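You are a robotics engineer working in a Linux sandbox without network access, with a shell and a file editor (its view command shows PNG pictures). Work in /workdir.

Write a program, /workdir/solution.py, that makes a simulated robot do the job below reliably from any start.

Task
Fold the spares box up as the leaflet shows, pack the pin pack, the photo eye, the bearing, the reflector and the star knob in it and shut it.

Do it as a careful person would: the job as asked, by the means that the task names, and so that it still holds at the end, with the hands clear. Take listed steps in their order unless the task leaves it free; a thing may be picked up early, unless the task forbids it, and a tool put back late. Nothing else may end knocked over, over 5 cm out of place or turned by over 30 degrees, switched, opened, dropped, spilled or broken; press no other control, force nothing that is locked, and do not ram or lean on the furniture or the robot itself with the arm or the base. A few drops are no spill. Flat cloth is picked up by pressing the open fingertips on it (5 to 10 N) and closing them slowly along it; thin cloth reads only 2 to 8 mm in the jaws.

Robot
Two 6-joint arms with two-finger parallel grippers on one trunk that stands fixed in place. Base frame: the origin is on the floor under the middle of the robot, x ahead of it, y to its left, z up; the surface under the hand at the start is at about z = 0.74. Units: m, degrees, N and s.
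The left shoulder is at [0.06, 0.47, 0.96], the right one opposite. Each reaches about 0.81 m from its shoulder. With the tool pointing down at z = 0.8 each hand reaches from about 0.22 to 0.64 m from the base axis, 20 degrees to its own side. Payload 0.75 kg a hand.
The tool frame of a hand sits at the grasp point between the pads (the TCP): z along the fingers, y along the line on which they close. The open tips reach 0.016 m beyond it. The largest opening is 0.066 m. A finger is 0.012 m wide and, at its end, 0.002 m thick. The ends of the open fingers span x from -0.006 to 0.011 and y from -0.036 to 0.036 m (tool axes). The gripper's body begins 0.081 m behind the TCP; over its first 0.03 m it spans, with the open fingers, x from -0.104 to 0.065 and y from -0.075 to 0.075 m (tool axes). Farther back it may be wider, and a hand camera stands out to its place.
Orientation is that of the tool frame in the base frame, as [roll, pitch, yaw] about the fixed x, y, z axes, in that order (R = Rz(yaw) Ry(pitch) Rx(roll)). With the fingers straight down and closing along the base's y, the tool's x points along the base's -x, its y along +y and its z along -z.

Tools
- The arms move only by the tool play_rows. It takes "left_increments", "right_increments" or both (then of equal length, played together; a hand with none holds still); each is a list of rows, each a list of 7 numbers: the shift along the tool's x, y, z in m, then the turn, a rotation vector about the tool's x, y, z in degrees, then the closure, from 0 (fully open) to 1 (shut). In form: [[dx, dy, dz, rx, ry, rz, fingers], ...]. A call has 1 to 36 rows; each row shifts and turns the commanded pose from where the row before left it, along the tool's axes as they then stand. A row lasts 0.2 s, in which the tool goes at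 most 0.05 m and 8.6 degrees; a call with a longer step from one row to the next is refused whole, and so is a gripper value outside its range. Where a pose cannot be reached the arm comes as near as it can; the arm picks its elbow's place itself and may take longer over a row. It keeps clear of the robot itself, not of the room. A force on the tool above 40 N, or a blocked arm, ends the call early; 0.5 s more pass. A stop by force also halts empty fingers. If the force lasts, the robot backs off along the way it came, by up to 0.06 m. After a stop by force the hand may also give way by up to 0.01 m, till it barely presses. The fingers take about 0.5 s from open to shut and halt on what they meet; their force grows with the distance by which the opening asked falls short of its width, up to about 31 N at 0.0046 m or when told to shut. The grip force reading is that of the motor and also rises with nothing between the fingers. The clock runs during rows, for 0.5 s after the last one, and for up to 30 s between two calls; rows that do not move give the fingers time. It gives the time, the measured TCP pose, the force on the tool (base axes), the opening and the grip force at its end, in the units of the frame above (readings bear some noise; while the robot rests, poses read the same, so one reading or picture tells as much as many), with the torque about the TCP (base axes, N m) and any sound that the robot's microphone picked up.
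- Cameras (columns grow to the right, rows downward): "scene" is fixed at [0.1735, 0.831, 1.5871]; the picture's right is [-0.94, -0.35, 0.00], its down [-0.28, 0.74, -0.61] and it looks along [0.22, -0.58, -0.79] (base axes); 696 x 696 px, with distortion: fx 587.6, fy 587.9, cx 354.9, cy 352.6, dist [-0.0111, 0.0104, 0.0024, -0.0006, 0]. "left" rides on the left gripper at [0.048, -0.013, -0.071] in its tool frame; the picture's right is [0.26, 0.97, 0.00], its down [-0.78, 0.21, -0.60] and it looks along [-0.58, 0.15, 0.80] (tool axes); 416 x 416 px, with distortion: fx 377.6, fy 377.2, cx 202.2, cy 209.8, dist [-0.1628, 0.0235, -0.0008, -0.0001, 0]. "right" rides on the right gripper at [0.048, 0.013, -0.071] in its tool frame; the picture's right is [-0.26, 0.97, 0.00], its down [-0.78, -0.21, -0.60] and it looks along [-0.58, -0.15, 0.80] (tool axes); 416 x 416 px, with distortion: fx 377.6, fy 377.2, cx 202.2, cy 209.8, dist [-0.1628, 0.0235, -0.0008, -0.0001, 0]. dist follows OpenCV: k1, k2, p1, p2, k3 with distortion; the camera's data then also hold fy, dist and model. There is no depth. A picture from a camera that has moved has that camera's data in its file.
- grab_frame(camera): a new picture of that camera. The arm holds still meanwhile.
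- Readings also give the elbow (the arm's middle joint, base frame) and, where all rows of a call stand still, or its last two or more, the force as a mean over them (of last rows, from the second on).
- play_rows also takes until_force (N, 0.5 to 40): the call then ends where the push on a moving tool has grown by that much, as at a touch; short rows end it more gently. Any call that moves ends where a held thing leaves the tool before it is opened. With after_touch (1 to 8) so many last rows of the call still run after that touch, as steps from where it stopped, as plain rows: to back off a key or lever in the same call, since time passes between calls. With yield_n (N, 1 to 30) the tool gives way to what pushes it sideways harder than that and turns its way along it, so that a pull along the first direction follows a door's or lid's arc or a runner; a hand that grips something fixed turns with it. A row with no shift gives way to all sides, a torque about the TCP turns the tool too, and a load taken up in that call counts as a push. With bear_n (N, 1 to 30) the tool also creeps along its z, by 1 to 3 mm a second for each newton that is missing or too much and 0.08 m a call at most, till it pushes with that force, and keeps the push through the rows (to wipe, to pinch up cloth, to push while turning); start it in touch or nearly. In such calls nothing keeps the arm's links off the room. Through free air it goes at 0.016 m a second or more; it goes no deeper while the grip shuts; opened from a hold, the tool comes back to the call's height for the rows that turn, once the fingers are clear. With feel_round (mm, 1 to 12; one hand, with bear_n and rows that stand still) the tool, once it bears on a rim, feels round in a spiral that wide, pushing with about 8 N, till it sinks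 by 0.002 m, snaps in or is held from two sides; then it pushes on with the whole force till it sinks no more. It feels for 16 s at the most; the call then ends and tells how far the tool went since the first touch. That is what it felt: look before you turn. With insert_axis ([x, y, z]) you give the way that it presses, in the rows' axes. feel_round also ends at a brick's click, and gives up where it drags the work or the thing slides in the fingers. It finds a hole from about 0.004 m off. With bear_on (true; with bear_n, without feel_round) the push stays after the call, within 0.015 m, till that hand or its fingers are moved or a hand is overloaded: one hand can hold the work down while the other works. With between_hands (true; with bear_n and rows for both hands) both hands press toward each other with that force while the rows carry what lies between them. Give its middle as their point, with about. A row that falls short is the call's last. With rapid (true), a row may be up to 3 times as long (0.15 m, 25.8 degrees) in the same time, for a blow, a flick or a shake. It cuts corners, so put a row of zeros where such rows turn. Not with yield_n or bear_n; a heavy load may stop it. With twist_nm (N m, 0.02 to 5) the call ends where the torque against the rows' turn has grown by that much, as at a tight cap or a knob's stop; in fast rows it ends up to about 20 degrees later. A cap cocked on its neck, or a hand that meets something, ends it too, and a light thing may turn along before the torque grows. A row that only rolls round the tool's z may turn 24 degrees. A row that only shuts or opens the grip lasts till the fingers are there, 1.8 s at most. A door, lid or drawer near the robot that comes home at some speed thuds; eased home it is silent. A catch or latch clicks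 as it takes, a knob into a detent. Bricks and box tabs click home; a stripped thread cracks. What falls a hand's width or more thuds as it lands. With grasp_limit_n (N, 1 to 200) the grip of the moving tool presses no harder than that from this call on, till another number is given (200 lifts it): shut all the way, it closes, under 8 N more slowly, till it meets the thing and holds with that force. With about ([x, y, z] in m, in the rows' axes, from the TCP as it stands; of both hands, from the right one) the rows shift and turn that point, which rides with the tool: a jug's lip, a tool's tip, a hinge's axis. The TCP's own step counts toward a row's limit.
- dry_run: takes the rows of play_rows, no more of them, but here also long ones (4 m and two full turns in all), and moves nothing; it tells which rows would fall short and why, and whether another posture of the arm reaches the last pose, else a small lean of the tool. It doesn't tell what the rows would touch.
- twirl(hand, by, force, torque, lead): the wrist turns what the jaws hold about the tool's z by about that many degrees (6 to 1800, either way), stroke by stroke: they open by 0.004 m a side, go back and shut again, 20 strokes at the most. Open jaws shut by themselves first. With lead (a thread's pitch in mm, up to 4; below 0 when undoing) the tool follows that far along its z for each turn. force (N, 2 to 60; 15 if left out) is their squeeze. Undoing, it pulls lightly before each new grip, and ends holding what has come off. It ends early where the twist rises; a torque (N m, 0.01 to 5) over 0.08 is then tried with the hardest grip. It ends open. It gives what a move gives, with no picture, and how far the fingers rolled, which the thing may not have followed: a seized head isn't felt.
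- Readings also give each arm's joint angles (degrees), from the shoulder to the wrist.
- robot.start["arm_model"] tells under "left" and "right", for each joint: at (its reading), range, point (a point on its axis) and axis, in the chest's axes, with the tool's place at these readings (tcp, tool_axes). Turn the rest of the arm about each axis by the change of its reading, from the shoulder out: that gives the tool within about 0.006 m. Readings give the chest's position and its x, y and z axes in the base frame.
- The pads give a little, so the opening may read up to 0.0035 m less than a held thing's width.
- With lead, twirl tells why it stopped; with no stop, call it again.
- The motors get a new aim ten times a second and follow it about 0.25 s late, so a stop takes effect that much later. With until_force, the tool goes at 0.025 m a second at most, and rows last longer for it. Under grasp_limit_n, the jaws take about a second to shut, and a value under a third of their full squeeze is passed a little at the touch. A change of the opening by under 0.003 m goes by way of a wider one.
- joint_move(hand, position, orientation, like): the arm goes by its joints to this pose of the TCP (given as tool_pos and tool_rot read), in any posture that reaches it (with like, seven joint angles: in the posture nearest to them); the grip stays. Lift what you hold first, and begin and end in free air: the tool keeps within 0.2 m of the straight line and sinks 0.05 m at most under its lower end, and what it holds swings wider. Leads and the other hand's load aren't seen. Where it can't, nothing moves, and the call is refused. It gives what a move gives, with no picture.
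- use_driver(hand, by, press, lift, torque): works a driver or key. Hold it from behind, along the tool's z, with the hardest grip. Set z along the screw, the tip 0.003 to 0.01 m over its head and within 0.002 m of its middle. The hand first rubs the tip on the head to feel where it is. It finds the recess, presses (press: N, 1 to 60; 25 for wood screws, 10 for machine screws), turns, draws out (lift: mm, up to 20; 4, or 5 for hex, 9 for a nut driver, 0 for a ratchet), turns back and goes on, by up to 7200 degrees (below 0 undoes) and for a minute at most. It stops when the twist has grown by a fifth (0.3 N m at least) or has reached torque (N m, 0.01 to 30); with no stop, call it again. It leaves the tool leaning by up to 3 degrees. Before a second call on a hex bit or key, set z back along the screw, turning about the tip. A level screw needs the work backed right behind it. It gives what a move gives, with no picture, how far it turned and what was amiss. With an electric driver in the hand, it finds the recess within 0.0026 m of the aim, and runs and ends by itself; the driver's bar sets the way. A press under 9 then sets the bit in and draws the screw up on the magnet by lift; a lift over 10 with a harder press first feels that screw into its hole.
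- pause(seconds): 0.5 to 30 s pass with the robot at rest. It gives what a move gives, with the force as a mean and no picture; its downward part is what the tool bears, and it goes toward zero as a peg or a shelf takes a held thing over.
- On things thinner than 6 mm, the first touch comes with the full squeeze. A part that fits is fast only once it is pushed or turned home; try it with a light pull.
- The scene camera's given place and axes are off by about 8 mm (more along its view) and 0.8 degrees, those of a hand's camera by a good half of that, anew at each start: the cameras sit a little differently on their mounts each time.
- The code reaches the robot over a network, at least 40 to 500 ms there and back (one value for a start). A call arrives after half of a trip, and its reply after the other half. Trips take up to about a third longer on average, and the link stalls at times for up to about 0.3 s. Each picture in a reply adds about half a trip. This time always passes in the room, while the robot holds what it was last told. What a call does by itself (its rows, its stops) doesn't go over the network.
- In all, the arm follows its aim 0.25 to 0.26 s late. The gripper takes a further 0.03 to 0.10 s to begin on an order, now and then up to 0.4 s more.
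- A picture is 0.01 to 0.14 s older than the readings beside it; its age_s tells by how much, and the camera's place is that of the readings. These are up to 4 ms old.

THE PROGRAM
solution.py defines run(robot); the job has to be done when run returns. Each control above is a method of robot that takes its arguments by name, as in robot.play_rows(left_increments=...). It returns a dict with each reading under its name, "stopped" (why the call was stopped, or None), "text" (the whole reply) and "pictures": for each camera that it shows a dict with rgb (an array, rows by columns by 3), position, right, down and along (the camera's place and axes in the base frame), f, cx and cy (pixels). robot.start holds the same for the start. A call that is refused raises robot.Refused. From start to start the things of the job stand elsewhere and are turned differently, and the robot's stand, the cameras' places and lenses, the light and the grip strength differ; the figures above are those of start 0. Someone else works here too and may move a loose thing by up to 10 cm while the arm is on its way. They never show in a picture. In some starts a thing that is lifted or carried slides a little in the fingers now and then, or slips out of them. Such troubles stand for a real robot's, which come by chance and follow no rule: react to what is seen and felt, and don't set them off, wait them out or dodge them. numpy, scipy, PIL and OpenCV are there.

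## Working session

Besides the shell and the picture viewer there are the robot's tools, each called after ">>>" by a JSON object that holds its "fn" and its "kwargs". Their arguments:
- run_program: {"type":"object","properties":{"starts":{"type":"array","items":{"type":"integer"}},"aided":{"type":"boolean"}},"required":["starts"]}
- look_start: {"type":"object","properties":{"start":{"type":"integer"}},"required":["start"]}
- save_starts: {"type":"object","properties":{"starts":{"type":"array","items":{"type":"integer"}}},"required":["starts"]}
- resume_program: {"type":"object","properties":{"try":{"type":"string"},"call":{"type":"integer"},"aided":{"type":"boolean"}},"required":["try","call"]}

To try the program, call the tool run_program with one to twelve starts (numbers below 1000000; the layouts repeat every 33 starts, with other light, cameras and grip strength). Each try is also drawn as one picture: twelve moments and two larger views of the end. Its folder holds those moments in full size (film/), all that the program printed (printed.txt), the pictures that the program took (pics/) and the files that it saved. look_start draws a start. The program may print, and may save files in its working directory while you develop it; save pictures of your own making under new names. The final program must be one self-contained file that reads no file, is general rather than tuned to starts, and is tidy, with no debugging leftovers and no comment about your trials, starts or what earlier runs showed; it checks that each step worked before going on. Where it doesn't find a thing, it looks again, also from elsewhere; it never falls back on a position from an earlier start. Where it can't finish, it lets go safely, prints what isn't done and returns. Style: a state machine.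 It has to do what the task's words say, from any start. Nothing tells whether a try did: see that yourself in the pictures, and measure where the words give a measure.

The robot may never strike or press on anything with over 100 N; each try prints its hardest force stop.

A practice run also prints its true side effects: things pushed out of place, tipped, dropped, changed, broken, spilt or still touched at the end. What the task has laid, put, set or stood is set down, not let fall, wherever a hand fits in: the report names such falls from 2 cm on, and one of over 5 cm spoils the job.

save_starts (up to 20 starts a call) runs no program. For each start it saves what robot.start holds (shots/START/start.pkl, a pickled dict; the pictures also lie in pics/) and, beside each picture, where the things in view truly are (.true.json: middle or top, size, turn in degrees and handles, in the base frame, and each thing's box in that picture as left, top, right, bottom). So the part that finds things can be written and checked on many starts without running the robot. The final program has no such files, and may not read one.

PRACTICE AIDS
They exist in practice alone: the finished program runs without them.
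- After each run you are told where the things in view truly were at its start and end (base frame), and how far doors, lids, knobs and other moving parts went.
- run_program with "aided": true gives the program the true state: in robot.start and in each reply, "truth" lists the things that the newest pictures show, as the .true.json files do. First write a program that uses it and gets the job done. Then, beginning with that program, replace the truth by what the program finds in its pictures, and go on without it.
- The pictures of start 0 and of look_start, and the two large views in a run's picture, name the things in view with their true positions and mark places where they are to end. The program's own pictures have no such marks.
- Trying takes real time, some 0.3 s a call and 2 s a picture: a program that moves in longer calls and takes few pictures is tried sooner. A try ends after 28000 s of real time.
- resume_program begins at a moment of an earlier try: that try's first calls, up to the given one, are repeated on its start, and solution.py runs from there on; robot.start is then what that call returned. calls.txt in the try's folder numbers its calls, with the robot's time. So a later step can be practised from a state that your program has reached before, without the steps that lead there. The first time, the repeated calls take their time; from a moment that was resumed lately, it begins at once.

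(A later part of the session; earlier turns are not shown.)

```bash
cd /workdir && cat lib/i_bench.py && cat lib/j_handle.py
```

```text
# ---------------------------------------------------------------- knowing where things are, and getting about among them

AMPLE = 12.0


class Bench(Rig):
    """The robot at its table: it keeps track of the box and the parts, and moves the hands clear of them."""

    def __init__(self, robot):
        super().__init__(robot)
        view = self.belief.adopt(View('scene', robot.start['pictures']['scene']))
        self.table, self.parts, self.box_found = Table(view), spare_parts(), False
        self.home = {hand: self.rest_pose(hand, view.p) for hand in HANDS}
        self.unsure, self.worked, self.stuck = {}, {}, 0
        self.belief.expect_box(view.at_height(view.centre, 0), 0)

    @property
    def box(self):
        return self.belief.box

    # ---- getting about

    @staticmethod
    def rest_pose(hand, eye):
        """A pose beside the shoulder in which the arm hides least of the table from the scene camera."""
        spots = Raster((230, -350), (650, 650), 50).points.reshape(-1, 3)
        sight = spots[:, None] + (eye - spots)[:, None] * np.arange(100, 620, 25)[:, None] / eye[2]

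        def cost(pose):
            joints, _, p, _ = chain(hand, inverse(hand, *pose))
            near = [distance_to_line(sight, a, b) < radius for a, b, radius in
                    ((joints[1], joints[2], 50), (joints[2], joints[3], 45), (joints[3], p, 95))]
            return np.any(near, 0).any(1).sum() + np.linalg.norm(p - vec(400, 100, 0)) / 100
        ways = [-MIRROR[hand] * a for a in range(-90, 136, 15)]
        return min(((SHOULDER[hand] + 260 * heading(a) + 5 * Z, tool(a)) for a in ways), key=cost)

    def obstacles(self, hand=None, box=None, without=None):
        """Points on all that a hand must keep clear of; with a hand named, on the other arm too.

        The box counts as it stands, unless another one is given in its stead or False leaves it out.
        """
        clouds = [self.table.leaflet] + ([self.arm[OTHER[hand]].cloud()] if hand else [vec(2000, 0, 0)[None]])
        clouds += [part.points() for part in self.parts if part.p is not None and part is not without]
        if box is not False and self.box_found:
            cloud = box_cloud(box or self.box)
            clouds.append(cloud[cloud[:, 2] > 8])
        return np.concatenate(clouds)

    def ease(self, hand, poses, cloud, gap=WIDEST, load=None):
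        """The least margin, in degrees of joint travel or millimetres of clearance, of some poses; at most AMPLE."""
        least = min([AMPLE] + [room(hand, *pose[:2]) for pose in poses])
        if least < 0:
            return least - AMPLE
        blocks = hand_blocks(gap) if load is None else np.r_[hand_blocks(gap), [load.block]]
        return min([least] + [min(stoop(hand, *pose[:2]), clearance(hand, *pose[:2], blocks, cloud)) for pose in poses])

    def travel(self, hand, p, R, gap=None, height=80.0):
        """Through free air: up, across by the joints and down again, as low as the things in the way allow."""
        arm, cloud, routes = self.arm[hand], self.obstacles(hand), []
        for rise, draw in product((0, 30, 70, 130), (0, 120)):
            ends = [raised(hand, at, axes, height + rise) for at, axes in ((arm.p, arm.R), (p, R))]
            if min(room(hand, *end) for end in ends) < 0:
                continue
            first, last = (inverse(hand, *end) for end in ends)
            route = []
            for t in np.linspace(0, 1, int(np.abs(last - first).max() / 7) + 2):
                at, axes = forward(hand, first + (last - first) * t)
                at = at + draw * sin(180 * t) * unit((SHOULDER[hand] - at) * (1, 1, 0))
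                route.append(raised(hand, at, axes, min(ends[0][0][2], ends[1][0][2])))
            spare = [clearance(hand, *pose, hand_blocks(max(arm.gap, gap or 0)) if arm.load is None else
                               np.r_[hand_blocks(arm.opening), [arm.load.block]], cloud)
                     if room(hand, *pose) > 0 else -100 for pose in route]
            routes.append((min(spare), route))
            if min(spare) > 8:
                break
        if not routes:
            raise Trouble(f'the {hand} hand has no way to {p.round()}')
        route = max(routes, key=lambda r: r[0])[1]
        self.move(**{hand: [to(*route[0]), to(gap=gap, push=0)] + [to(*pose) for pose in route[1:]] + [to(p, R)]},
                  stride=40, turn=8, free=True)

    def rest(self, *hands):
        for hand in hands:
            if np.linalg.norm(self.arm[hand].p - self.home[hand][0]) > 30:
                self.travel(hand, *self.home[hand], WIDEST, 120)

    def withdraw(self, hand):
        """Stops pushing, loosens the grip and draws the fingers back and up."""
        arm = self.arm[hand]
        if arm.p[2] > 190:
            return
        gap = min(WIDEST, arm.opening + 12) if arm.opening > 1 else 0
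        self.move(**{hand: [to(push=0), to(gap=gap), to(), to()]})
        p = arm.p - 35 * arm.R[:, 2]
        self.move(**{hand: [to(p), to(*raised(hand, p, arm.R, p[2] + 45))]}, stride=15, free=True)

    # ---- looking

    def doubt(self, names, *outcomes):
        """Notes that one crease or a tuple of them is being worked: the next look tries these outcomes, the likeliest first."""
        self.unsure[names] = [dict(zip(np.atleast_1d(names).tolist(), np.atleast_1d(angles))) for angles in outcomes]
        for name, angle in self.unsure[names][0].items():
            self.belief.expect_fold(name, angle, 7)
            angles = [outcome[name] for outcome in self.unsure[names]]
            self.worked[name] = np.arange(min(angles) - 15, max(angles) + 21, 5)

    def best_fit(self, prior, views, widest=40):
        """Fits the box; tries the other outcomes for the creases in doubt, and other angles for a lately worked one that is amiss."""
        def retry(folds):
            trial = prior.copy()
            for crease, angle in {**{crease: best.box.fold[crease] for crease in unsure}, **folds}.items():
                trial.expect_fold(crease, angle, 7)
            return trial.fit(views, widest)
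        best, unsure = prior.copy().fit(views, widest), {name for outcomes in self.unsure.values() for name in outcomes[0]}
        for outcomes in self.unsure.values():
            for outcome in outcomes[1:]:
                if (trial := retry(outcome)).merit > best.merit + 3:
                    best = trial
        for name in sorted(self.worked, key=CREASES.index):
            panel, doubted = NAMES.index(name), name in unsure
            if best.agreement() > 0.45 and (best.agreement(name) < 0.6 if doubted else best.missed[panel] > max(8, best.matched[panel])):
                trial = retry({name: best.scan(views, name, self.worked[name])})
                if trial.merit > best.merit + 8 and (doubted or trial.matched[panel] > max(8, 1.5 * trial.missed[panel])):
                    best = trial
                    unsure.add(name)
        return best

    def believe(self, belief, views):
        self.belief, self.unsure = belief, {}
        for view in views:
            belief.place(view)
        for part in self.parts:
            if part.packed:
                part.p, part.yaw = self.box.at(*part.packed[0]), self.box.yaw + part.packed[1]

    def look(self, *cameras, shift=2.5, enough=0.5):
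        """Fits the box to new pictures, and gives the first of them. After repeated trouble a poorer fit will do."""
        views, enough = [self.picture(camera) for camera in cameras], max(0.3, enough - 0.06 * self.stuck)
        self.belief.expect_box(shift=shift, turn=shift / 2.5)
        self.belief.loosen_folds(1.0)
        best = self.best_fit(self.belief, views)
        if best.agreement() < enough and 'scene' not in cameras:
            views.append(self.picture('scene'))
            best = self.best_fit(self.belief, views)
        if best.agreement() < enough:
            raise Trouble('the box is not as it was')
        self.believe(best, views)
        return views[0]

    def find_box(self, view):
        """Looks for the box in a picture, where it was and then all over; tells whether it is there."""
        trials = []
        for box in [self.box] * self.box_found + search_box(view, self.box, range(-180, 180, 4))[:3]:
            trial = self.belief.copy()
            trial.expect_box(box.p, box.yaw, 60, 5)
            trial.loosen_folds(2.0)
            trials.append(self.best_fit(trial, [view], 14))
            if trials[-1].agreement() > 0.65:
                break
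        best = max(trials, key=lambda belief: belief.merit, default=None)
        if best is None or best.agreement() < (0.45 if view.camera == 'scene' else 0.6) or best.matched.sum() < 60:
            return False
        self.believe(best, [view])
        self.box_found = True
        return True

    def sight_box(self, hand):
        """Fits the box to a hand's picture, however far off that hand's readings may be; tells whether that worked."""
        view, trial = self.picture(hand), self.belief.copy()
        for box in search_box(view, trial.box, trial.box.yaw + np.arange(-9, 10, 3))[:1]:
            trial.take_in(view, box)
        if trial.fit([view], 20).agreement() < 0.65 or trial.matched.sum() < 60:
            return False
        self.believe(trial, [view])
        self.arm[hand].settle()
        return True

    def viewpoints(self, hand, target, distances):
        """Free poses from which the hand camera sees a spot: distance, pose and wrist angles."""
        cloud, azimuth, found = self.obstacles(hand), bearing(target - SHOULDER[hand]), []
        for distance, swing, elevation, spin in product(distances, (0, -30, 30, -60, 60), (60, 45, 33), (0, -40, 40, -80, 80)):
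            p, R = self.aimed(hand, target, distance, azimuth + swing, elevation, spin)
            if 240 < p[0] < 540 and p[2] > 85 and -R[2, 2] > cos(40) and self.ease(hand, [(p, R)], cloud) > 10:
                wrist = inverse(hand, p, R)[3:]
                if abs(wrist[2]) < 100:
                    found.append((distance, (p, R), wrist))
        return found

    def overlooks(self):
        """Pictures from one hand camera after the other that together cover the table; after each trouble, from other places.

        The scene camera looks too, as an arm that has moved no longer hides the same patch from it.
        """
        aside = 60 * heading(140 * self.stuck) * (self.stuck > 0)
        for hand, x, y in (('right', 300, -50), ('right', 420, -200), ('right', 440, 0), ('left', 480, 200), ('right', 580, -150),
                           ('left', 330, 170), ('left', 420, 450)):
            self.rest(OTHER[hand])
            options = self.viewpoints(hand, vec(x, y, 0) + aside, (330, 400))
            if options:
                self.travel(hand, *max(options, key=lambda o: o[1][0][2])[1], WIDEST)
                yield self.picture(hand)
                if hand == 'left':
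                    yield self.picture('scene')

    # ---- finding the parts

    def note(self, part, p, yaw):
        """Notes where a part lies, and whether that is in the box."""
        local = self.box.local(p) * (1, 1, 0) + CARD * Z
        part.packed = (local, yaw - self.box.yaw) if self.box.fold['back'] > 25 and np.abs(local).max() < 78 else None
        part.p, part.yaw = self.box.at(*local) if part.packed else p * (1, 1, 0), yaw

    def spot(self, part, view, reach, leniency=0.0):
        """Looks for a part near where it was, beside the others; tells whether it is there. One that has fallen may look odd."""
        def vacant(points):
            others = [other for other in self.parts if other.p is not None and other is not part]
            return np.all([outside(hull_of(other.points()), points) > 4 for other in others], 0)
        likeness, p, yaw = part.find(view, part.p, reach, vacant)
        if likeness < part.enough - max(leniency, 0.2 * part.fallen):
            return False
        self.note(part, p, yaw)
        return True

    def find_parts(self, view):
        """Looks all over the table in a picture for the parts that are neither packed nor out of its sight."""
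        def in_sight(points):
            uv = view.project(points)
            return view.inside(uv, 8) & (sample(covered, uv) < 0.5)

        def allowed(points):
            leaflet = np.interp(points[..., 1], *self.table.front.T[1::-1], left=1e3, right=1e3) if len(self.table.front) else 1e3
            return (self.table.margin(points) > 0) & (points[..., 0] < np.minimum(leaflet, 760)) & in_sight(points)
        covered = np.maximum(cv2.dilate(view.arms, disc(8)), silhouette(self.box, view))
        for part in self.parts:
            if part.packed or (part.p is not None and (not in_sight(part.points()).all() or self.spot(part, view, 20))):
                continue
            likeness, p, yaw = part.find(view, vec(450, 80, 0), 560, allowed)
            if likeness > part.enough + (0 if part.p is None else 0.1):
                self.note(part, p, yaw)

    def seek(self, part, hand):
        """Looks for a part from farther off, all round where it was. One set into the box that shows nowhere else is still there."""
        for _, pose, _ in sorted(self.viewpoints(hand, part.p, (260, 330)), key=lambda option: -option[1][0][2])[:4:3]:
            self.travel(hand, *pose, WIDEST)
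            if self.spot(part, self.picture(hand), 130):
                return
        if not part.packed:
            part.p = None
            raise Trouble(f'the {part.name} is not where it was')

    def hunt_parts(self):
        """Looks over the table with both hand cameras, and lastly on the box, till every part has been seen."""
        views = self.overlooks()
        while any(part.p is None for part in self.parts) and (view := next(views, None)):
            self.find_parts(view)
        for part in self.parts:
            if part.p is None:
                part.p = self.box.p
                self.seek(part, 'left')


# ---------------------------------------------------------------- moving parts and the box about

def peering(p, R):
    """The pose from which the hand camera has a gripping place in full view."""
    return p - 62 * R[:, 2] + 33 * R[:, 0], R


def grip_pose(part, place, yaw, pitch, roll=0):
    """The pose in which a part that lies at a place is held: pitched along the part, and rolled across it."""
    level = part.level + 5 * abs(sin(pitch)) + part.width / 2 * abs(sin(roll))
    return place + level * Z, rot(roll * heading(yaw)) @ tool(yaw, pitch, yaw)


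def awkwardness(part, pitch):
    """How much margin it is worth to hold a part at the handiest pitch instead of this one."""
    return abs(pitch - 12) / (8 if part.period else 3)


Grip = namedtuple('Grip', 'merit hand yaw pitch roll')


class Handler(Bench):
    """Takes and sets down the parts, and carries the box."""

    # ---- parts

    @property
    def leeway(self):
        """How much tighter than usual a grip may be after repeated trouble."""
        return 3 * min(self.stuck, 3)
< truncated lines 294-296 >
...The room that the fingertips have beside a packed part; the fingers above them may nudge its neighbours aside."""
        tips = p + np.array(list(product((-6, 2, 11), vec(-1, 1) * (part.width + part.play + 2) / 2, [0]))) @ R.T
        x, y, _ = self.box.local(tips).T
        neighbours = [outside(hull_of(other.points()), tips) for other in self.parts if other.packed and other is not part]
        return np.min([76 - np.abs(x), y + 64, 72 - y, *neighbours])

    def grips(self, part, box=None):
        """The ways to grip a part where it lies, in or beside the box, the best first."""
        cloud, found = self.obstacles(box=box, without=part), []
        cloud = cloud[cloud[:, 2] > 55] if part.packed else cloud
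        rolls = [roll for roll in (0, -12, 12, -20, 20) if part.level + part.width * abs(sin(roll)) < part.height - 3]
        for hand in HANDS:
            outwards = bearing(part.p - SHOULDER[hand])
            yaws = part.yaw + vec(0, 180) if part.period else outwards + np.arange(-90, 91, 15 if part.packed else 30)
            for yaw, pitch, roll in product(yaws, (15, 5, 24, 33, 40, -15, -30), rolls if part.period else [0]):
                p, R = grip_pose(part, part.p, yaw, pitch, roll)
                margin = self.ease(hand, [(p, R), (p + 40 * Z, R), peering(p, R)], cloud, part.width + part.play)
                margin = min(margin, self.slot(part, p, R)) if part.packed else margin
                if margin > 1 - self.leeway:
                    merit = margin - awkwardness(part, pitch) - abs(roll) / 2 - abs(wrap(yaw - outwards)) / 60
                    found.append(Grip(merit, hand, yaw, pitch, roll))
        return sorted(found, reverse=True)

    def take(self, part, grip):
        """Looks at a part from close by and lifts it. Tells whether it did; if the part lies otherwise, the grip needs planning anew."""
        hand, arm, expected, turned = grip.hand, self.arm[grip.hand], part.p, part.yaw
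        self.rest(OTHER[hand])
        self.travel(hand, *peering(*grip_pose(part, part.p, *grip[2:])), WIDEST)
        if not self.spot(part, self.picture(hand), 45):
            self.seek(part, hand)
            if np.linalg.norm(part.p - expected) > 12:
                return False
            self.travel(hand, *peering(*grip_pose(part, part.p, *grip[2:])), WIDEST)
            self.spot(part, self.picture(hand), 10, 0.2)
        turned = wrap(part.yaw - turned, 180) if part.period else 0
        p, R = grip_pose(part, part.p, grip.yaw + turned, grip.pitch, grip.roll)
        if (np.linalg.norm(part.p - expected) > 25 or abs(turned) > 20
                or min(room(hand, p + up * Z, R) for up in (0, 34)) < 0.5 or stoop(hand, p, R) < -1 - self.leeway):
            return False
        self.move(**{hand: [to(p + 34 * Z, R, min(WIDEST, part.width + part.play))]}, stride=20, free=True)
        self.move(**{hand: [to(p + 6 * Z, R), to(p), to()]}, stride=9)
        if arm.pose[0][2] > p[2] + 6:
            raise Trouble(f'the fingers came down on the {part.name}')
        self.move(**{hand: [to(gap=0), to(), to(), to()]}, grip=20)
        if not (part.height if part.fallen or self.stuck > 1 else part.width) - 4 < arm.opening < part.width + 5:
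            raise Trouble(f'the {part.name} is not rightly in the fingers')
        arm.load, self.origin = part, (part.p, p, R)
        part.p = part.packed = None
        self.move(**{hand: [to(p + 22 * Z)]}, stride=8, free=True)
        if not arm.laden:
            raise Trouble(f'the {part.name} has slipped')
        return True

    def set_down(self, hand, place, p, R):
        """From just above a place: lowers the held part onto it, lets go and lifts the hand."""
        arm = self.arm[hand]
        part = arm.load
        if not arm.laden:
            raise Trouble(f'the {part.name} has slipped')
        self.move(**{hand: [to(p + 12 * Z, R)]}, stride=10, free=True)
        self.move(**{hand: [to(p - 1.5 * Z), to()]}, stride=3)
        if not arm.laden:
            raise Trouble(f'the {part.name} has slipped')
        if arm.pose[0][2] > p[2] + 15 and place is not self.origin[0]:
            raise Trouble(f'the {part.name} has come down on something')
        self.note(part, place, bearing(-R[:, 0]))
        arm.load, arm.gap, part.dropped = None, arm.opening, False
        self.move(**{hand: [to(gap=arm.opening + 9), to(), to(), to(p + 30 * Z)]}, stride=10)
        self.move(**{hand: [to(*raised(hand, p, R, 75))]}, free=True)

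    def free_hand(self, hand):
        """Puts back what a hand holds and draws the hand back. Gives the part that has slipped from it, if one has."""
        arm = self.arm[hand]
        if arm.laden:
            place, p, R = self.origin
            self.travel(hand, p + 25 * Z, R)
            self.set_down(hand, place, p, R)
        part, arm.load = arm.load, None
        if part:
            part.p, part.fallen, part.dropped = arm.pose[0] * (1, 1, 0), True, True
        self.withdraw(hand)
        return part

    def free_spots(self, part, hand, keep_out):
        """Places on the table for a part, lying along the line from the shoulder, the handiest first."""
        spots = Raster((self.table.near + 30, self.table.right + 30), (720, 620), 14).points.reshape(-1, 3)
        reach = np.linalg.norm((spots - SHOULDER[hand])[:, :2], axis=1)
        cost = np.maximum(reach - 480, 0) + 0.3 * np.linalg.norm(spots - part.p, axis=1)
        usable = (reach < 710) & (outside(keep_out, spots) > 36)
        others = self.obstacles(without=part)
        others = others[others[:, 2] < 60, :2]
        for spacing in (34, 24):
            for spot in spots[usable][cost[usable].argsort()]:
                yaw = bearing(spot - SHOULDER[hand])
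                points = part.points(spot, yaw)
                if (self.table.margin(points).min() > 18 and outside(keep_out, points).min() > spacing - 6
                        and np.linalg.norm(others[:, None] - points[:, :2], axis=2).min() > spacing):
                    yield spot, yaw

    def shift(self, part, keep_out, later, giver, taker):
        """The giver moves a part outside an outline, to where the taker can get it beside the later box; tells whether there was a way."""
        cloud, walls, wanted = self.obstacles(without=part), box_cloud(later), max(1, 6 - self.leeway)
        grips = sorted({grip.pitch: grip for grip in reversed(self.grips(part)) if grip.hand == giver}.values(), reverse=True)
        for spot, outwards in self.free_spots(part, taker, keep_out) if grips else ():
            again = ((grip_pose(part, spot, outwards, pitch), awkwardness(part, pitch)) for pitch in (15, 24, 33))
            if all(self.ease(taker, [pose, peering(*pose)], np.r_[cloud, walls], part.width + 24) < wanted + max(0, awkward - 2)
                   for pose, awkward in again):
                continue
            for change, grip, lying in product((0, -12, 12), grips, (outwards, outwards + 180)):
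                p, R = grip_pose(part, spot, lying, grip.pitch + change)
                if grip.merit > grips[0].merit - 6 and self.ease(giver, [(p, R), (p + 40 * Z, R)], cloud, part.width + 12) > wanted:
                    if self.take(part, grip):
                        self.travel(giver, p + 25 * Z, R, height=part.level + 36)
                        self.set_down(giver, spot, p, R)
                    return True
        return False

    def berth(self, part, lying, pitch):
        """A part's place in the box, and the pose that holds it there."""
        place = self.box.at(*part.berth, CARD)
        return place, *grip_pose(part, place, self.box.yaw + lying, pitch)

    def packing_plan(self, part):
        """The best grip with which a part can be put into its berth, with the hand's heading and pitch there."""
        cloud, plans, margins = self.obstacles(without=part), [], {}
        for hand, lying, pitch in product(HANDS, (90, -90), (15, 5, 21, -10)):
            _, p, R = self.berth(part, lying, pitch)
            margin = min(self.ease(hand, [(p, R)], cloud[cloud[:, 2] > 55], part.width + 5),
                         self.ease(hand, [(p + 65 * Z, R)], cloud, part.width, part))
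            if margin > 0:
                margins[hand, lying, pitch] = margin - abs(wrap(lying - bearing(p - SHOULDER[hand]))) / 30
        for grip, ((hand, lying, pitch), margin) in product(self.grips(part), margins.items()):
            if hand == grip.hand and abs(pitch - grip.pitch) <= 12 and abs(grip.roll) <= 12:
                plans.append((grip.merit + margin - abs(pitch - grip.pitch) / 4, grip, lying, pitch))
        return max(plans)[1:] if plans else None

    def stow(self, part, grip, lying, pitch):
        """Puts a part into its berth, and looks how it lies there."""
        hand = grip.hand
        if not self.take(part, grip):
            return
        _, p, R = self.berth(part, lying, pitch)
        self.travel(hand, p + 48 * Z, R, height=p[2] + 60)
        self.look(hand, 'scene', shift=4, enough=0.4)
        place, p, R = self.berth(part, lying, pitch)
        self.move(**{hand: [to(p + 45 * Z, R)]}, free=True)
        self.set_down(hand, place, p, R)
        self.travel(hand, *peering(part.p + 45 * Z, R), WIDEST)
        if not self.spot(part, self.look(hand, shift=4, enough=0.4), 35, 0.15):
            part.fallen = True
            self.seek(part, hand)

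    # ---- the box

    def courses(self, goal, cloud):
        """Runs of boxes from where the box stands to a goal that keep it clear of things and of the robot, the plainest first."""
        def spare(b):
            x = (b.p + points @ b.R.T)[:, 0]
            return vec(outside(outline, b.local(low)).min(), x[points[:, 2] > 12].min() - PLATFORM_EDGE, (x.min() - 80) / 2)
        box = self.box
        points, low = box.local(box_cloud(box)), cloud[cloud[:, 2] < 60]
        start, end = (np.r_[b.at(0, 60)[:2], b.yaw] for b in (box, goal))
        outline, found = hull_of(points), []
        wanted = np.minimum(15, spare(box) - 2)
        turns = [turn for turn in wrap(goal.yaw - box.yaw) + vec(0, -360, 360) if abs(turn) < 250]
        for via, turn in product([None, *product((370, 410, 330, 450), (200, 280, 360, 440, 120))], turns):
            end[2] = start[2] + turn
            keys = [start, end] if via is None else [start, np.r_[via, start[2]], np.r_[via, end[2]], end]
            stands = np.concatenate([np.linspace(a, b, int(max(np.linalg.norm((b - a)[:2]) / 30, abs(b - a)[2] / 8)) + 2)[1:]
                                     for a, b in zip(keys, keys[1:])])
            boxes = [Box(vec(x, y, 0) - rot(yaw * Z) @ vec(0, 60, 0), rot(yaw * Z), box.fold) for x, y, yaw in stands]
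            found.append((min(0, *((spare(b) - wanted).min() for b in boxes)), boxes))
        return sorted(found, key=lambda f: -f[0])

    def carry(self, goal):
        """Pinches a side that stands up and carries the box by it."""
        cloud, plans = self.obstacles(box=False), []
        holds = [(hand, (sign, mark, yaw, pitch)) for hand in HANDS for pitch in (0, -15, 15, -30) for yaw in (-90, 90)
                 for sign, mark in ((-1, '-'), (1, '+')) if self.box.fold['side' + mark] > 60]

        def pinch(box, sign, mark, yaw, pitch):
            fold = box.fold['side' + mark]
            fold += np.clip(91 - fold, 0, 6)
            return (box.at(sign * (86.5 + 22 * cos(fold)), 45, CARD / 2 + 22 * sin(fold)),
                    box.R @ tool(yaw, sign * (fold - 90), 0) @ rot(pitch * Y))
        for (lack, boxes), (hand, hold) in product(self.courses(goal, cloud), holds):
            plans.append((lack + self.ease(hand, [pinch(b, *hold) for b in [self.box] + boxes], cloud, 30), boxes, hand, hold))
            if plans[-1][0] > 7:
                break
        margin, boxes, hand, hold = max(plans, key=lambda plan: plan[0])
        if margin < -10:
            raise Trouble('there is no way to carry the box')
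        self.rest(OTHER[hand])
        p, R = pinch(self.box, *hold)
        self.travel(hand, p - 55 * R[:, 2], R, WIDEST)
        self.look(hand, shift=4)
        p, R = pinch(self.box, *hold)
        self.move(**{hand: [to(p - 35 * R[:, 2], R, 30), to(p)]}, stride=10, free=True)
        self.move(**{hand: [to(gap=0), to(), to()]}, grip=200)
        if not 0.7 < self.arm[hand].opening < 6:
            raise Trouble('the side of the box is not in the fingers')
        path = [pinch(b, *hold) for b in [self.box] + boxes]
        self.move(**{hand: [to(p + 4 * Z, R) for p, R in path] + [to(*path[-1])]}, stride=16, turn=4.5, holding=True)
        self.belief.expect_box(goal.p, goal.yaw)
        p, R = path[-1]
        self.move(**{hand: [to(gap=30), to(), to(), to(p - 55 * R[:, 2])]}, stride=15, free=True)
        self.look(hand, 'scene', shift=8)

    def back_off(self, part):
        """Carries the box a little way, to where it leaves the hands most room at a part."""
        cloud = self.obstacles(box=False)
        places = [Box(self.box.p + 70 * heading(a), self.box.R, self.box.fold) for a in range(0, 360, 45)]
        places = [box for box in places if self.table.margin(box.p) > 70 and self.courses(box, cloud)[0][0] > -3]
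        if places:
            self.carry(max(places, key=lambda box: max((grip.merit for grip in self.grips(part, box)), default=-99)))

    def drag(self, p):
        """Slides the flat blank under a fingertip."""
        cloud, plans = self.obstacles(box=False), []
        start = self.box.at(0, 55, CARD)
        end = start + p - self.box.p
        for hand, lean in product(HANDS, (0, 15, 30)):
            outwards = bearing(start - SHOULDER[hand])
            R = tool(outwards, lean, outwards)
            plans.append((self.ease(hand, [(start, R), (start + 50 * Z, R), (end, R)], cloud, 0) - lean / 10, hand, lean, R))
        _, hand, _, R = max(plans, key=lambda plan: plan[0])
        self.rest(OTHER[hand])
        self.travel(hand, start + 50 * Z, R, 0)
        self.move(**{hand: [to(start), to(push=-8 * Z), to(end), to(), to(push=0)]}, stride=8)
        self.belief.expect_box(self.box.p + (self.arm[hand].pose[0] - start))
        self.move(**{hand: [to(end + 70 * Z)]}, free=True)
        self.look(hand, 'scene', shift=12)

    def hold(self, hand, y, lean, force):
        """Presses the base down with the shut fingers of one hand, which leans away to its own side."""
        if self.arm[hand].push.any():
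            return
        R = tool(0, lean, 90 * MIRROR[hand])
        self.rest(OTHER[hand])
        self.travel(hand, self.box.at(0, y, 75), self.box.R @ R, WIDEST)
        self.look(hand, 'scene', shift=4)
        self.move(**{hand: [to(gap=0), to(), to(self.box.at(0, y, CARD + 5), self.box.R @ R)]}, stride=14, free=True, grip=200)
        self.move(**{hand: [to(self.box.at(0, y, CARD)), to(push=-force * Z)]}, stride=4)

    def let_go(self, hand):
        arm = self.arm[hand]
        if arm.push.any():
            self.move(**{hand: [to(push=0), to(arm.p + 75 * Z)]}, stride=15, free=True)
```

```bash
cd /workdir && cat lib/d_est.py && cat lib/e_arm.py && cat mk && cat /tmp/ed1.py
```

```text
# ---------------------------------------------------------------- what is known of the arms, the cameras and the box

OFFSET = {'left': slice(0, 6), 'right': slice(18, 24)}
PLAY = {'left': slice(6, 12), 'right': slice(24, 30)}
MOUNT = {'left': slice(12, 18), 'right': slice(30, 36), 'scene': slice(36, 42)}
STAND, FOLDS = slice(42, 48), slice(48, 62)
OFFSET_SPREAD, PLAY_SPREAD = vec(0.8, 0.4, 0.5, 2.5, 1.5, 2), vec(0.08, 0.08, 0.1, 0.25, 0.25, 0.2)


def read_pose(readings, hand):
    R = Rotation.from_euler('xyz', readings[hand + '_tool_rot'], degrees=True).as_matrix()
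    return from_metres(readings[hand + '_tool_pos']) + TIP_BEYOND_TCP * R[:, 2], R


class Belief:
    """A Kalman filter over the joints' offsets and play, the cameras' mounts, the box's place and its creases."""

    def __init__(self, start):
        arm = np.r_[OFFSET_SPREAD, PLAY_SPREAD, 2.7, 2.7, 2.7, 0.4, 0.4, 0.4]
        self.x = np.zeros(FOLDS.stop)
        self.P = np.diag(np.r_[arm, arm, 7, 7, 9, 0.7, 0.7, 0.7, 10, 10, 0.1, 0.05, 0.05, 3, np.full(len(CREASES), 0.2)] ** 2)
        self.matched, self.missed, self.merit = np.zeros(len(NAMES)), np.zeros(len(NAMES)), 0
        self.seat, self.fingertips, self.locked = {}, {hand: [] for hand in HANDS}, {}
        for hand in HANDS:
            p, R = read_pose(start, hand)
            view = View(hand, start['pictures'][hand])
            self.seat[hand] = (view.p - p) @ R, R.T @ view.R
            along_view, shift = 7 * view.R[:, 2] @ R, slice(MOUNT[hand].start, MOUNT[hand].start + 3)
            self.P[shift, shift] += np.outer(along_view, along_view)
            self.fit_fingertips(self.adopt(view))

    def copy(self):
        twin = copy.copy(self)
        twin.x, twin.P = self.x.copy(), self.P.copy()
        return twin

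    @property
    def box(self):
        stand = self.x[STAND]
        return Box(stand[:3], rot(stand[3:] * (1, 1, 0)) @ rot(stand[5] * Z), dict(zip(CREASES, self.x[FOLDS])))

    def offsets(self, hand):
        return self.x[OFFSET[hand]] + self.x[PLAY[hand]]

    def reset(self, where, mean, spread):
        self.x[where] = mean
        self.P[where, :] = self.P[:, where] = 0
        index = np.arange(len(self.x))[where]
        self.P[index, index] = np.square(spread)

    def expect_box(self, p=None, yaw=None, shift=5.0, turn=2.0, tilt=0.3):
        """The box may have moved: take it to stand about here, on the table."""
        p = self.box.p if p is None else p
        yaw = self.x[STAND][5] if yaw is None else yaw
        self.reset(STAND, [p[0], p[1], 0, 0, 0, yaw], [shift, shift, 0.1 + tilt, tilt, tilt, turn])

    def expect_fold(self, name, angle=None, spread=5.0):
        index = FOLDS.start + CREASES.index(name)
        self.reset(index, self.x[index] if angle is None else angle, spread)

    def loosen_folds(self, spread):
        """Creases that have been bent creep a little, unless the box's tabs lock them."""
        index = FOLDS.start + np.flatnonzero(np.abs(self.x[FOLDS]) > 3)
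        self.P[index, index] += spread ** 2
        for name, angle in self.locked.items():
            self.expect_fold(name, angle, 1)

    def agreement(self, crease=None):
        """The share of the expected borders that the last fit found, of the whole box or beyond a crease."""
        panels = slice(None) if crease is None else CARRIES[:, CREASES.index(crease)]
        return self.matched[panels].sum() / (self.matched[panels].sum() + self.missed[panels].sum() + 5)

    def adopt(self, view):
        """Notes the joint readings behind a new picture."""
        view.given = view.p, view.R
        if view.camera in HANDS:
            at, axes = self.seat[view.camera]
            R = view.R @ axes.T
            view.joints = inverse(view.camera, view.p - R @ at, R)
            self.reset(PLAY[view.camera], 0, PLAY_SPREAD)
        self.place(view)
        return view

    def place(self, view):
        """Puts a view's camera where it is believed to have been."""
        mount = self.x[MOUNT[view.camera]]
        if view.camera == 'scene':
            view.p, view.R = view.given[0] + mount[:3], rot(mount[3:]) @ view.given[1]
        else:
            at, axes = self.seat[view.camera]
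            view.chain = chain(view.camera, view.joints + self.offsets(view.camera))
            p, R = view.chain[2:]
            view.p, view.R = p + R @ (at + mount[:3]), R @ rot(mount[3:]) @ axes

    def camera_columns(self, view, points, slopes, on_hand=False):
        """How the state moves fixed points (or points that ride on the hand) across a picture."""
        J = np.zeros((len(points), len(self.x)))
        mount = -rigid_columns(slopes, points, view.p)
        if view.camera in HANDS:
            pivots, axes, _, R = view.chain
            mount = np.c_[mount[:, :3] @ R, mount[:, 3:] @ R]
            if not on_hand:
                turns = np.radians(np.cross(points[:, None] - pivots, slopes[:, None]))
                J[:, OFFSET[view.camera]] = J[:, PLAY[view.camera]] = -(turns * axes).sum(2)
        J[:, MOUNT[view.camera]] = mount
        return J

    def rim_columns(self, view, points, across, panel):
        box = self.box
        slopes = pixel_slopes(view, points, across)
        J = self.camera_columns(view, points, slopes)
        J[:, STAND] = rigid_columns(slopes, points, box.p)
        frames = box.frames()
        for k, name in enumerate(CREASES):
            (R, t), (_, at, out, _) = frames[name], PANELS[name]
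            turn = np.radians(np.cross(points - t - R @ vec(*at, 0), slopes)) @ R @ vec(out[1], -out[0], 0)
            J[:, FOLDS.start + k] = turn * CARRIES[panel, k]
        return J

    def observe(self, J, miss, spread):
        gain = self.P @ J.T @ np.linalg.inv(J @ self.P @ J.T + np.eye(len(J)) * spread ** 2)
        self.x += gain @ miss
        self.P -= gain @ J @ self.P

    def fit_fingertips(self, view):
        """Finds the camera's shift on its mount from the corners of the wide open fingertips.

        Dark things behind them can mislead, so a sighting only counts where an earlier one saw the corners too.
        """
        p, R = view.chain[2:]
        m = -MIRROR[view.camera]
        corners = np.array([p + R @ vec(7.5, side * m * (WIDEST / 2 + 1), 0) for side in (-1, 1)])
        window = np.stack(np.meshgrid(*[np.arange(-55, 55, 0.5)] * 2), -1)
        misses = []
        for uv, way in zip(view.project(corners), (unit((0.8 * m, -0.6)), unit((-0.15 * m, -1)))):
            light = sample(view.soft.sum(2), window + uv)
            _, labels, stats, _ = cv2.connectedComponentsWithStats((light < np.percentile(light, [3, 60]).mean()).astype(np.uint8))
            if len(stats) < 2:
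                return
            finger = window[labels == 1 + stats[1:, cv2.CC_STAT_AREA].argmax()]
            misses.append(finger[finger @ way > (finger @ way).max() - 0.4].mean(0))
        miss, seen, earlier = np.ravel(misses), view.project(corners) + misses, self.fingertips[view.camera]
        confirmed = np.abs(miss).max() < 53 and any(np.abs(seen - other).max() < 1.5 for other in earlier)
        earlier.append(seen)
        points, across = np.repeat(corners, 2, 0), np.tile(np.eye(2), (2, 1))
        J = self.camera_columns(view, points, pixel_slopes(view, points, across), on_hand=True)
        if confirmed and miss @ np.linalg.solve(J @ self.P @ J.T + np.eye(4) * 6, miss) < 22:
            self.observe(J, miss, 2.0)
            self.place(view)

    def take_in(self, view, seen):
        """Takes in a rough sighting: the box as it seems to stand in this view."""
        spots = [(x, y) for x in (-70, 70) for y in (-70, 70)]
        aim = self.box.local(view.at_height(view.centre, 0))
        points, apparent = (np.repeat([box.at(aim[0] + x, aim[1] + y) for x, y in spots], 2, 0) for box in (self.box, seen))
        across = np.tile(np.eye(2), (len(spots), 1))
        miss = ((view.project(apparent) - view.project(points)) * across).sum(1)
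        self.observe(self.rim_columns(view, points, across, np.zeros(len(points), int)), miss, 14.0)
        self.place(view)

    def fit(self, views, widest=40):
        """Fits the box's borders to the views, and counts by panel the border points that match and that do not."""
        prior, weight = self.x.copy(), np.linalg.inv(self.P)
        self.matched, self.missed, self.merit = np.zeros(len(NAMES)), np.zeros(len(NAMES)), -np.inf
        for limit in [r for r in (40, 30, 20, 14, 9, 6, 4) if r <= widest] + [3, 3]:
            borders = [border for view in views if (border := self.borders(view, limit))]
            if not borders:
                self.x = prior
                return self
            J, miss, reach, found, hidden, panel = map(np.concatenate, zip(*borders))
            scale, step = np.maximum(reach / 5, 0.7), np.zeros(len(prior))
            for soften in (3, 2, 1, 1):
                w = found / (1 + ((miss - J @ step) / (soften * scale)) ** 2) / (3 * scale) ** 2
                H = J.T @ (J * w[:, None]) + weight
                step = np.linalg.solve(H, J.T @ (w * miss) - weight @ (self.x - prior))
            self.x += step
        self.P = np.linalg.inv(H)
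        good = found & (np.abs(miss - J @ step) < 1.5)
        self.matched, self.missed = (np.bincount(panel[which], minlength=len(NAMES)) for which in (good, ~good & ~hidden))
        self.merit = self.matched.sum() - self.missed.sum() - sum(stray_card(self.box, view) for view in views) / 30
        return self

    def scan(self, views, name, angles):
        """The one of some angles of a crease at which most borders fall near real ones, with all else as it is."""
        def merit(angle):
            total = 0
            for view in views:
                rim = visible_rim(box.but({name: angle}), view)
                if len(rim.uv):
                    reach = np.maximum(2.5 * view.focal[0] / np.linalg.norm(rim.points - view.p, axis=1), 2)
                    _, found, hidden = find_borders(view, rim, reach)
                    total += found.sum() - (~found & ~hidden).sum() / 2
            return total
        box = self.box
        for view in views:
            self.place(view)
        return max(angles, key=merit)

    def borders(self, view, limit):
        self.place(view)
        rim = visible_rim(self.box, view)
        if len(rim.uv) == 0:
            return None
        J = self.rim_columns(view, rim.points, rim.across, rim.panel)
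        reach = np.clip(2.5 * np.sqrt(((J @ self.P) * J).sum(1)), 3, limit)
        offset, found, hidden = find_borders(view, rim, reach)
        return J, offset * found, reach, found, hidden, rim.panel


# ---------------------------------------------------------------- moving the arms

LEAST_CHANGE = 3.3
JOINT_GIVE = vec(0.73, 0.22, 0.25, 1.05, 0.7, 4.0)  # degrees for each newton metre


class Trouble(Exception):
    """A step cannot be done as planned."""


class Stopped(Trouble):
    """The robot ended a move early."""


def trailing(q, way):
    """How far each joint's aim must lead for the joint to rest at q after moving the given way (-1 to 1)."""
    upper, fore = sin(q[1] + BEND), sin(q[1] + q[2])
    high = vec(0.3, -0.3 - 0.3 * upper, 0.05, 0.25, 0.2, 0.3)
    low = vec(-0.28, -0.39 - 1.25 * upper - 0.79 * fore, -0.85, -0.05, -0.05, -0.25)
    return (high + low) / 2 + way * (high - low) / 2


def to(p=None, R=None, gap=None, push=None):
    """A waypoint: place and axes of the fingertips, gap between them, force to exert. None keeps what was before."""
    return p, R, gap, None if push is None else np.zeros(3) + push


def raised(hand, p, R, height):
    """The pose lifted to at least a height, and drawn in as far as the arm's length then asks."""
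    p = vec(p[0], p[1], max(p[2], height))
    for _ in range(10):
        if room(hand, p, R) < 0.5:
            p = p + 5 * unit((SHOULDER[hand] - p) * (1, 1, 0))
    return p, R


class Arm:
    """Turns true fingertip poses into rows, allowing for the joints' offsets, friction and give."""

    def __init__(self, rig, hand):
        self.rig, self.hand = rig, hand
        self.way, self.push, self.load = np.zeros(6), np.zeros(3), None
        self.gap = self.order = min(self.opening, WIDEST)
        self.settle()

    @property
    def joints(self):
        return inverse(self.hand, *read_pose(self.rig.readings, self.hand))

    @property
    def pose(self):
        return forward(self.hand, self.joints + self.rig.belief.offsets(self.hand))

    @property
    def opening(self):
        return self.rig.readings[self.hand + '_opening'] * 1000

    @property
    def laden(self):
        return self.load is not None and self.opening > 8

    @property
    def squeeze(self):
        return self.rig.readings[self.hand + '_finger_force']

    @property
    def torque(self):
        return np.array(self.rig.readings[self.hand + '_wrist_torque'])

    def solids(self):
        """The corners of blocks that hold the whole arm as it stands."""
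        joints, _, p, R = chain(self.hand, self.joints + self.rig.belief.offsets(self.hand))
        cube = (2 * CORNERS - 1) * 0.8 * LINK_RADIUS
        links = [np.r_[start + cube, end + cube] for start, end in zip(joints[1:3], joints[2:4])]
        return links + list(block_corners(hand_blocks(self.opening), p, R))

    def fingers(self):
        """The corners of solids that hold the two fingers."""
        p, R = self.pose
        half = self.opening / 2
        corners = np.array([(x, y, z) for z, low, high in ((1, half, half + 5), (-30, half, half + 22), (-62, 0.5 * half, half + 30))
                            for y in (low, high) for x in (-9, 10)])
        return [p + corners * (1, side, 1) @ R.T for side in (-1, 1)]

    def cloud(self):
        """Points all over the hand and the forearm."""
        joints, _, p, R = chain(self.hand, self.joints + self.rig.belief.offsets(self.hand))
        hand = [np.stack(np.meshgrid(*[np.linspace(a, b, int((b - a) / 25) + 2) for a, b in block.T]), -1).reshape(-1, 3)
                for block in hand_blocks(self.opening)]
        forearm = np.linspace(joints[2], joints[3], 10)[:, None] + LINK_RADIUS * np.r_[np.eye(3), -np.eye(3)]
        return np.r_[p + np.concatenate(hand) @ R.T, forearm.reshape(-1, 3)]

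    def settle(self):
        """In free air: takes the arm's aim to be the one that leaves it where it now rests."""
        self.goal = self.joints
        self.aim = forward(self.hand, self.goal + trailing(self.goal, self.way))
        self.p, self.R = self.pose

    def halt(self):
        """After a stop the robot holds the arm where it stands, and pushes no more."""
        self.way, self.push = np.zeros(6), np.zeros(3)
        self.settle()
        if self.squeeze < 3:
            self.gap = self.order = min(self.opening, WIDEST)

    def solve(self, p, R):
        if room(self.hand, p, R) < 0:
            raise Trouble(f'the {self.hand} hand cannot reach {p.round()}')
        return inverse(self.hand, p, R) - self.rig.belief.offsets(self.hand)

    def steps(self, waypoints, stride, turn):
        p, R, gap, push = self.p, self.R, self.gap, self.push
        steps = []
        for waypoint in waypoints:
            p1, R1, gap1, push1 = (old if new is None else new for old, new in zip((p, R, gap, push), waypoint))
            swing = rotvec(R.T @ R1)
            need = max(np.linalg.norm(p1 - p) / stride, np.linalg.norm(swing) / turn, np.linalg.norm(push1 - push) / 4)
            count = max(1, int(np.ceil(need - 1e-6)))
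            steps += [(p + (p1 - p) * t, R @ rot(swing * t), gap + (gap1 - gap) * t, push + (push1 - push) * t)
                      for t in np.arange(1, count + 1) / count]
            p, R, gap, push = p1, R1, gap1, push1
        return steps

    def orders(self, gaps):
        """The gripper's orders for a run of gaps: it answers a small change by opening first, so changes are pooled."""
        orders = [gaps[-1]]
        for gap in gaps[-2::-1]:
            orders.append(gap if abs(gap - orders[-1]) > LEAST_CHANGE else orders[-1])
        return [self.order if abs(order - self.order) <= LEAST_CHANGE else order for order in orders[::-1]]

    def row(self, step, order):
        q = self.solve(*step[:2])
        load = np.degrees(jacobian(self.hand, q)[0]).T @ step[3] / 1000
        loaded = min(1, np.linalg.norm(step[3]) / 8)
        self.way = np.clip(self.way + (q - self.goal) / 0.08, -1, 1)
        way = (1 - loaded) * self.way + loaded * 0.6 * np.clip(load / 2, -1, 1)
        p, R = forward(self.hand, q + JOINT_GIVE * load + trailing(q, way))
        p0, R0 = self.aim
        shift = (p - TIP_BEYOND_TCP * R[:, 2] - p0 + TIP_BEYOND_TCP * R0[:, 2]) @ R0
        turn = rotvec(R0.T @ R)
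        shift, turn = shift * min(1, 49.5 / (np.linalg.norm(shift) + 1e-9)), turn * min(1, 8.5 / (np.linalg.norm(turn) + 1e-9))
        R = R0 @ rot(turn)
        self.goal, self.aim = q, (p0 + R0 @ shift + TIP_BEYOND_TCP * (R - R0)[:, 2], R)
        self.p, self.R, self.gap, self.push = step
        self.order = order
        return [float(v) for v in (*shift / 1000, *turn, np.clip(1 - order / WIDEST, 0, 1))]


class Rig:
    """The robot: both arms, the cameras and the belief that ties them to the box."""

    def __init__(self, robot):
        self.robot, self.readings, self.clicks = robot, robot.start, 0
        self.belief = Belief(robot.start)
        self.arm = {hand: Arm(self, hand) for hand in HANDS}

    def move(self, stride=25.0, turn=6.0, free=False, grip=None, holding=False, **moves):
        """Leads the named hands through their waypoints together, with the grip's force limited to grip from then on.

        Card that slips from the fingers stops the robot; the move then goes on, unless a hand has lost what it is to hold.
        """
        options = {} if grip is None else {'grasp_limit_n': grip}
        paths = {hand: self.arm[hand].steps(waypoints, stride, turn) for hand, waypoints in moves.items()}
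        length, done, slips = max(map(len, paths.values())), 0, 0
        for hand, path in paths.items():
            path += [path[-1]] * (length - len(path))
            for step in path:
                self.arm[hand].solve(*step[:2])
            paths[hand] = list(zip(path, self.arm[hand].orders([step[2] for step in path])))
        while done < length:
            rows = {hand + '_increments': [self.arm[hand].row(*step) for step in path[done:done + 36]] for hand, path in paths.items()}
            self.readings = self.robot.play_rows(**rows, **options)
            self.clicks += self.readings['text'].count('click')
            reason = self.readings['stopped'] or ('a pose was out of reach' if 'out of reach' in self.readings['text'] else '')
            if not reason:
                done += 36
                continue
            for hand in HANDS:
                if hand in paths or hand + ' hand' in reason:
                    self.arm[hand].halt()
            slipped = re.search(r'row (\d+).*left the tool', reason)
            loaded = [self.arm[hand] for hand in paths if self.arm[hand].load]
            if holding or not slipped or slips > 2 or not all(arm.laden for arm in loaded):
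                raise Stopped(reason)
            for arm in loaded:
                arm.load.fallen = True
            done, slips = done + int(slipped[1]) - 1, slips + 1
        if free:
            for hand in paths:
                self.arm[hand].settle()

    def wait(self, seconds):
        self.readings = self.robot.pause(seconds=seconds)

    def insist(self, hand, tolerance=1.0, most=25.0, tries=3):
        """Pushes harder or softer till a loaded hand stands where it was sent; gives the way still missing."""
        arm = self.arm[hand]
        for _ in range(tries):
            miss = arm.p - arm.pose[0]
            if np.linalg.norm(miss) < tolerance:
                break
            J = jacobian(hand, arm.goal)[0]
            push = arm.push + np.linalg.solve(J * JOINT_GIVE @ np.degrees(J).T / 1000, miss)
            self.move(**{hand: [to(push=push * min(1, most / np.linalg.norm(push))), to()]})
        return arm.p - arm.pose[0]

    def aimed(self, hand, target, distance, azimuth, elevation, spin=0):
        """The fingertips' pose at which the hand camera looks at a target, along a heading and downwards."""
        along = cos(elevation) * heading(azimuth) - sin(elevation) * Z
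        right = heading(azimuth + 90)
        at, axes = self.belief.seat[hand]
        R = rot(spin * along) @ np.c_[right, np.cross(along, right), along] @ axes.T
        return target - distance * along - R @ at, R

    def picture(self, camera):
        view = self.belief.adopt(View(camera, self.robot.grab_frame(camera=camera)['pictures'][camera]))
        if camera in HANDS and self.arm[camera].opening > WIDEST - 0.6:
            self.belief.fit_fingertips(view)
        return self.mask(view)

    def mask(self, view):
        """Marks what the arms hide in a scene picture, or the fingers in a hand's picture, and what their loads hide."""
        def cover(image, solids):
            for solid in solids:
                cv2.fillConvexPoly(image, cv2.convexHull(view.project(solid).round().astype(np.int32)), 1)
        scene = view.camera == 'scene'
        for arm in self.arm.values() if scene else [self.arm[view.camera]]:
            cover(view.arms, arm.solids() if scene else arm.fingers())
            if arm.laden:
                cover(view.hidden, block_corners(np.array([arm.load.block + [[-5], [5]]]), *arm.pose))
        if scene:
            view.hidden = np.maximum(view.hidden, view.arms)
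        return view
#!/bin/bash
# mk [-s STOPSTATE] [-r NNN_startS/ck_N] [-e dev/eX.py] | mk final
cd /workdir
if [ "$1" = final ]; then cat lib/[a-w]_*.py > solution.py; python -c "import ast;ast.parse(open('solution.py').read())"; exit; fi
S=None; R=; E=/dev/null
while getopts "s:r:e:" o; do case $o in s) S="'$OPTARG'";; r) R=$OPTARG;; e) E=$OPTARG;; esac; done
cat lib/[a-w]_*.py lib/x_dev.py $E > solution.py; echo "STOP=$S" >> solution.py
if [ -n "$R" ]; then echo "RESUME='$(for r in ${R//,/ }; do base64 -w0 runs/$r.pkl; echo -n ' '; done)'" >> solution.py; else echo "RESUME=None" >> solution.py; fi
python -c "import ast;ast.parse(open('solution.py').read())"
import re
def sub(path, old, new, count=1):
    s=open(path).read()
    assert s.count(old)>=1, (path, old[:60])
    assert count!=1 or s.count(old)==1, (path, 'many', old[:60])
    open(path,'w').write(s.replace(old,new))
```

```bash
cd /workdir && cat lib/b_box.py | head -60 && cat tmp/tk2.py | head -60 && ls runs | tail -15 && grep -n "lift_lid\|raise_back" runs/085_start104/log.txt | head -20
```

```text
# ---------------------------------------------------------------- the box

CARD = 3.0


def both_ways(half):
    """An outline from its half on the +x side."""
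    return half + [(-x, y) for x, y in reversed(half)]


def box_panels():
    """Each panel of the flat blank: its parent, a point of its crease, the way out from the crease, its outline.

    The base is centred on the origin and +y points to the lid. Names end in + or - by their side of the x axis.
    """
    panels = {
        'base': (None, (0, 0), (0, 0), both_ways([(86.5, -79), (86.5, 79)])),
        'front': ('base', (0, -79), (0, -1), both_ways([(87.2, -126.3), (87.2, -84), (86, -79)])),
        'top': ('front', (0, -124), (0, -1), both_ways([(83.3, -131), (83.3, -124)])),
        'inner': ('top', (0, -131), (0, -1), both_ways([(80.2, -175), (83.5, -131)])),
        'back': ('base', (0, 79), (0, 1), both_ways([(85.7, 79), (85.7, 124)])),
        'lid': ('back', (0, 124), (0, 1), both_ways([(82.5, 124), (82.5, 272.5)])),
        'flap': ('lid', (0, 272.5), (0, 1), both_ways([(77, 272.5), (65.5, 310)])),
    }
    paired = {
        'side': ('base', (86.5, 0), (1, 0), [(86.5, -76), (131.5, -76), (131.5, 76), (86.5, 76)]),
        'front ear': ('side', (109, -76), (0, -1), [(88.5, -136), (119.5, -136), (129.5, -115), (129.5, -76), (88.5, -76)]),
        'back ear': ('side', (109, 76), (0, 1), [(88.5, 76), (129.5, 76), (129.5, 109), (119, 129), (88.5, 129)]),
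        'wing': ('lid', (82.5, 200), (1, 0), [(82.5, 130), (94, 135), (103, 145), (119, 172), (119, 252), (82.5, 267)]),
    }
    for sign, mark in ((1, '+'), (-1, '-')):
        for name, (parent, at, out, outline) in paired.items():
            panels[name + mark] = (parent + mark if parent in paired else parent, (sign * at[0], at[1]),
                                   (sign * out[0], out[1]), [(sign * x, y) for x, y in outline][::sign])
    return panels


PANELS = box_panels()
NAMES = list(PANELS)
CREASES = NAMES[1:]


def carried_by(name):
    """The creases between the base and a panel."""
    return [] if name == 'base' else [name] + carried_by(PANELS[name][0])


class Box:
    """Where the box stands (p: the middle of the base's underside, R: its axes) and how far each crease is folded."""

    def __init__(self, p, R, fold=None):
        self.p, self.R = np.array(p, float), np.array(R, float)
        self.fold = {**dict.fromkeys(CREASES, 0.0), **(fold or {})}

    def but(self, fold=None):
        return Box(self.p, self.R, {**self.fold, **(fold or {})})

    @property
__name__='x'; exec(open('/workdir/tmp/relook.py').read())
out=[]
for d in sorted(glob.glob('/workdir/runs/08[25]_*/calls.pkl')):
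    run=d.split('/')[-2]; C=pickle.load(open(d,'rb')); T=[c for c in C if 'tuck' in c['who']]
    if not T: continue
    L=log(run); n0=T[0]['n']; grp=[e for e in L if e['n']>n0][:2]; e=grp[1]
    tb=from_metres(e['truth']['spares box']['centre']); pre=[x for x in L if x['n']<n0 and 'spares box' in x['truth']][-1]; err0=from_metres(pre['truth']['spares box']['centre'])-T[0]['box'][0]
    row=[]
    for mode in (0,1):
        G=[dict(x) for x in grp]
        if mode:
            b=belief(G[0]); b.expect_fold('back',91,0.5); G[0]['belief']=freeze(b,{}); G[0]['unsure']={'lid':[{'lid':a} for a in (52,42,62)]}
        b,_=refit(G,2.5); de=((tb-b.box.p-err0)@b.box.R)[:2]
        row+=[*de,b.box.fold['back']-e['fold']['back'],b.box.fold['lid']-e['fold']['lid'],b.box.fold['flap']-e['fold']['flap'],100*b.agreement()]
    out.append(row); print(run[4:].ljust(9),np.array(row[:6]),np.array(row[6:]),flush=True)
out=np.array(out); print(out.mean(0)); print(out.std(0))
084_start109
084_start110
084_start111
085_start101
085_start104
085_start107
085_start212
085_start213
085_start214
085_start215
085_start216
085_start217
085_start218
085_start219
085_start220
135:#448 t=1050 [1191s cpu 72] raise_back
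137: #454 lift_lid
140: #462 lift_lid
146:#475 t=1129 [1274s cpu 77] raise_back
148: #480 lift_lid
153:#493 t=1180 [1330s cpu 81] raise_back
155: #498 lift_lid
161:#511 t=1230 [1396s cpu 84] raise_back
163: #516 lift_lid
168:#529 t=1280 [1466s cpu 86] raise_back
170: #534 lift_lid
175:#547 t=1331 [1530s cpu 89] raise_back
177: #552 lift_lid
182:#565 t=1382 [1592s cpu 93] raise_back
184: #570 lift_lid
190:#583 t=1431 [1652s cpu 95] raise_back
195: #599 lift_lid
199:END #613 t=1525 real 1743s cpu 97s raise_back {'survey': 1, 'calibrate': 2, 'make_room': 2, 'fold_sides': 10, 'clear_stand': 5, 'fold_front_ears': 5, 'lift_front': 2, 'roll_front': 2, 'fold_back_ears': 3, 'crease_lid': 12, 'raise_back': 11}
```

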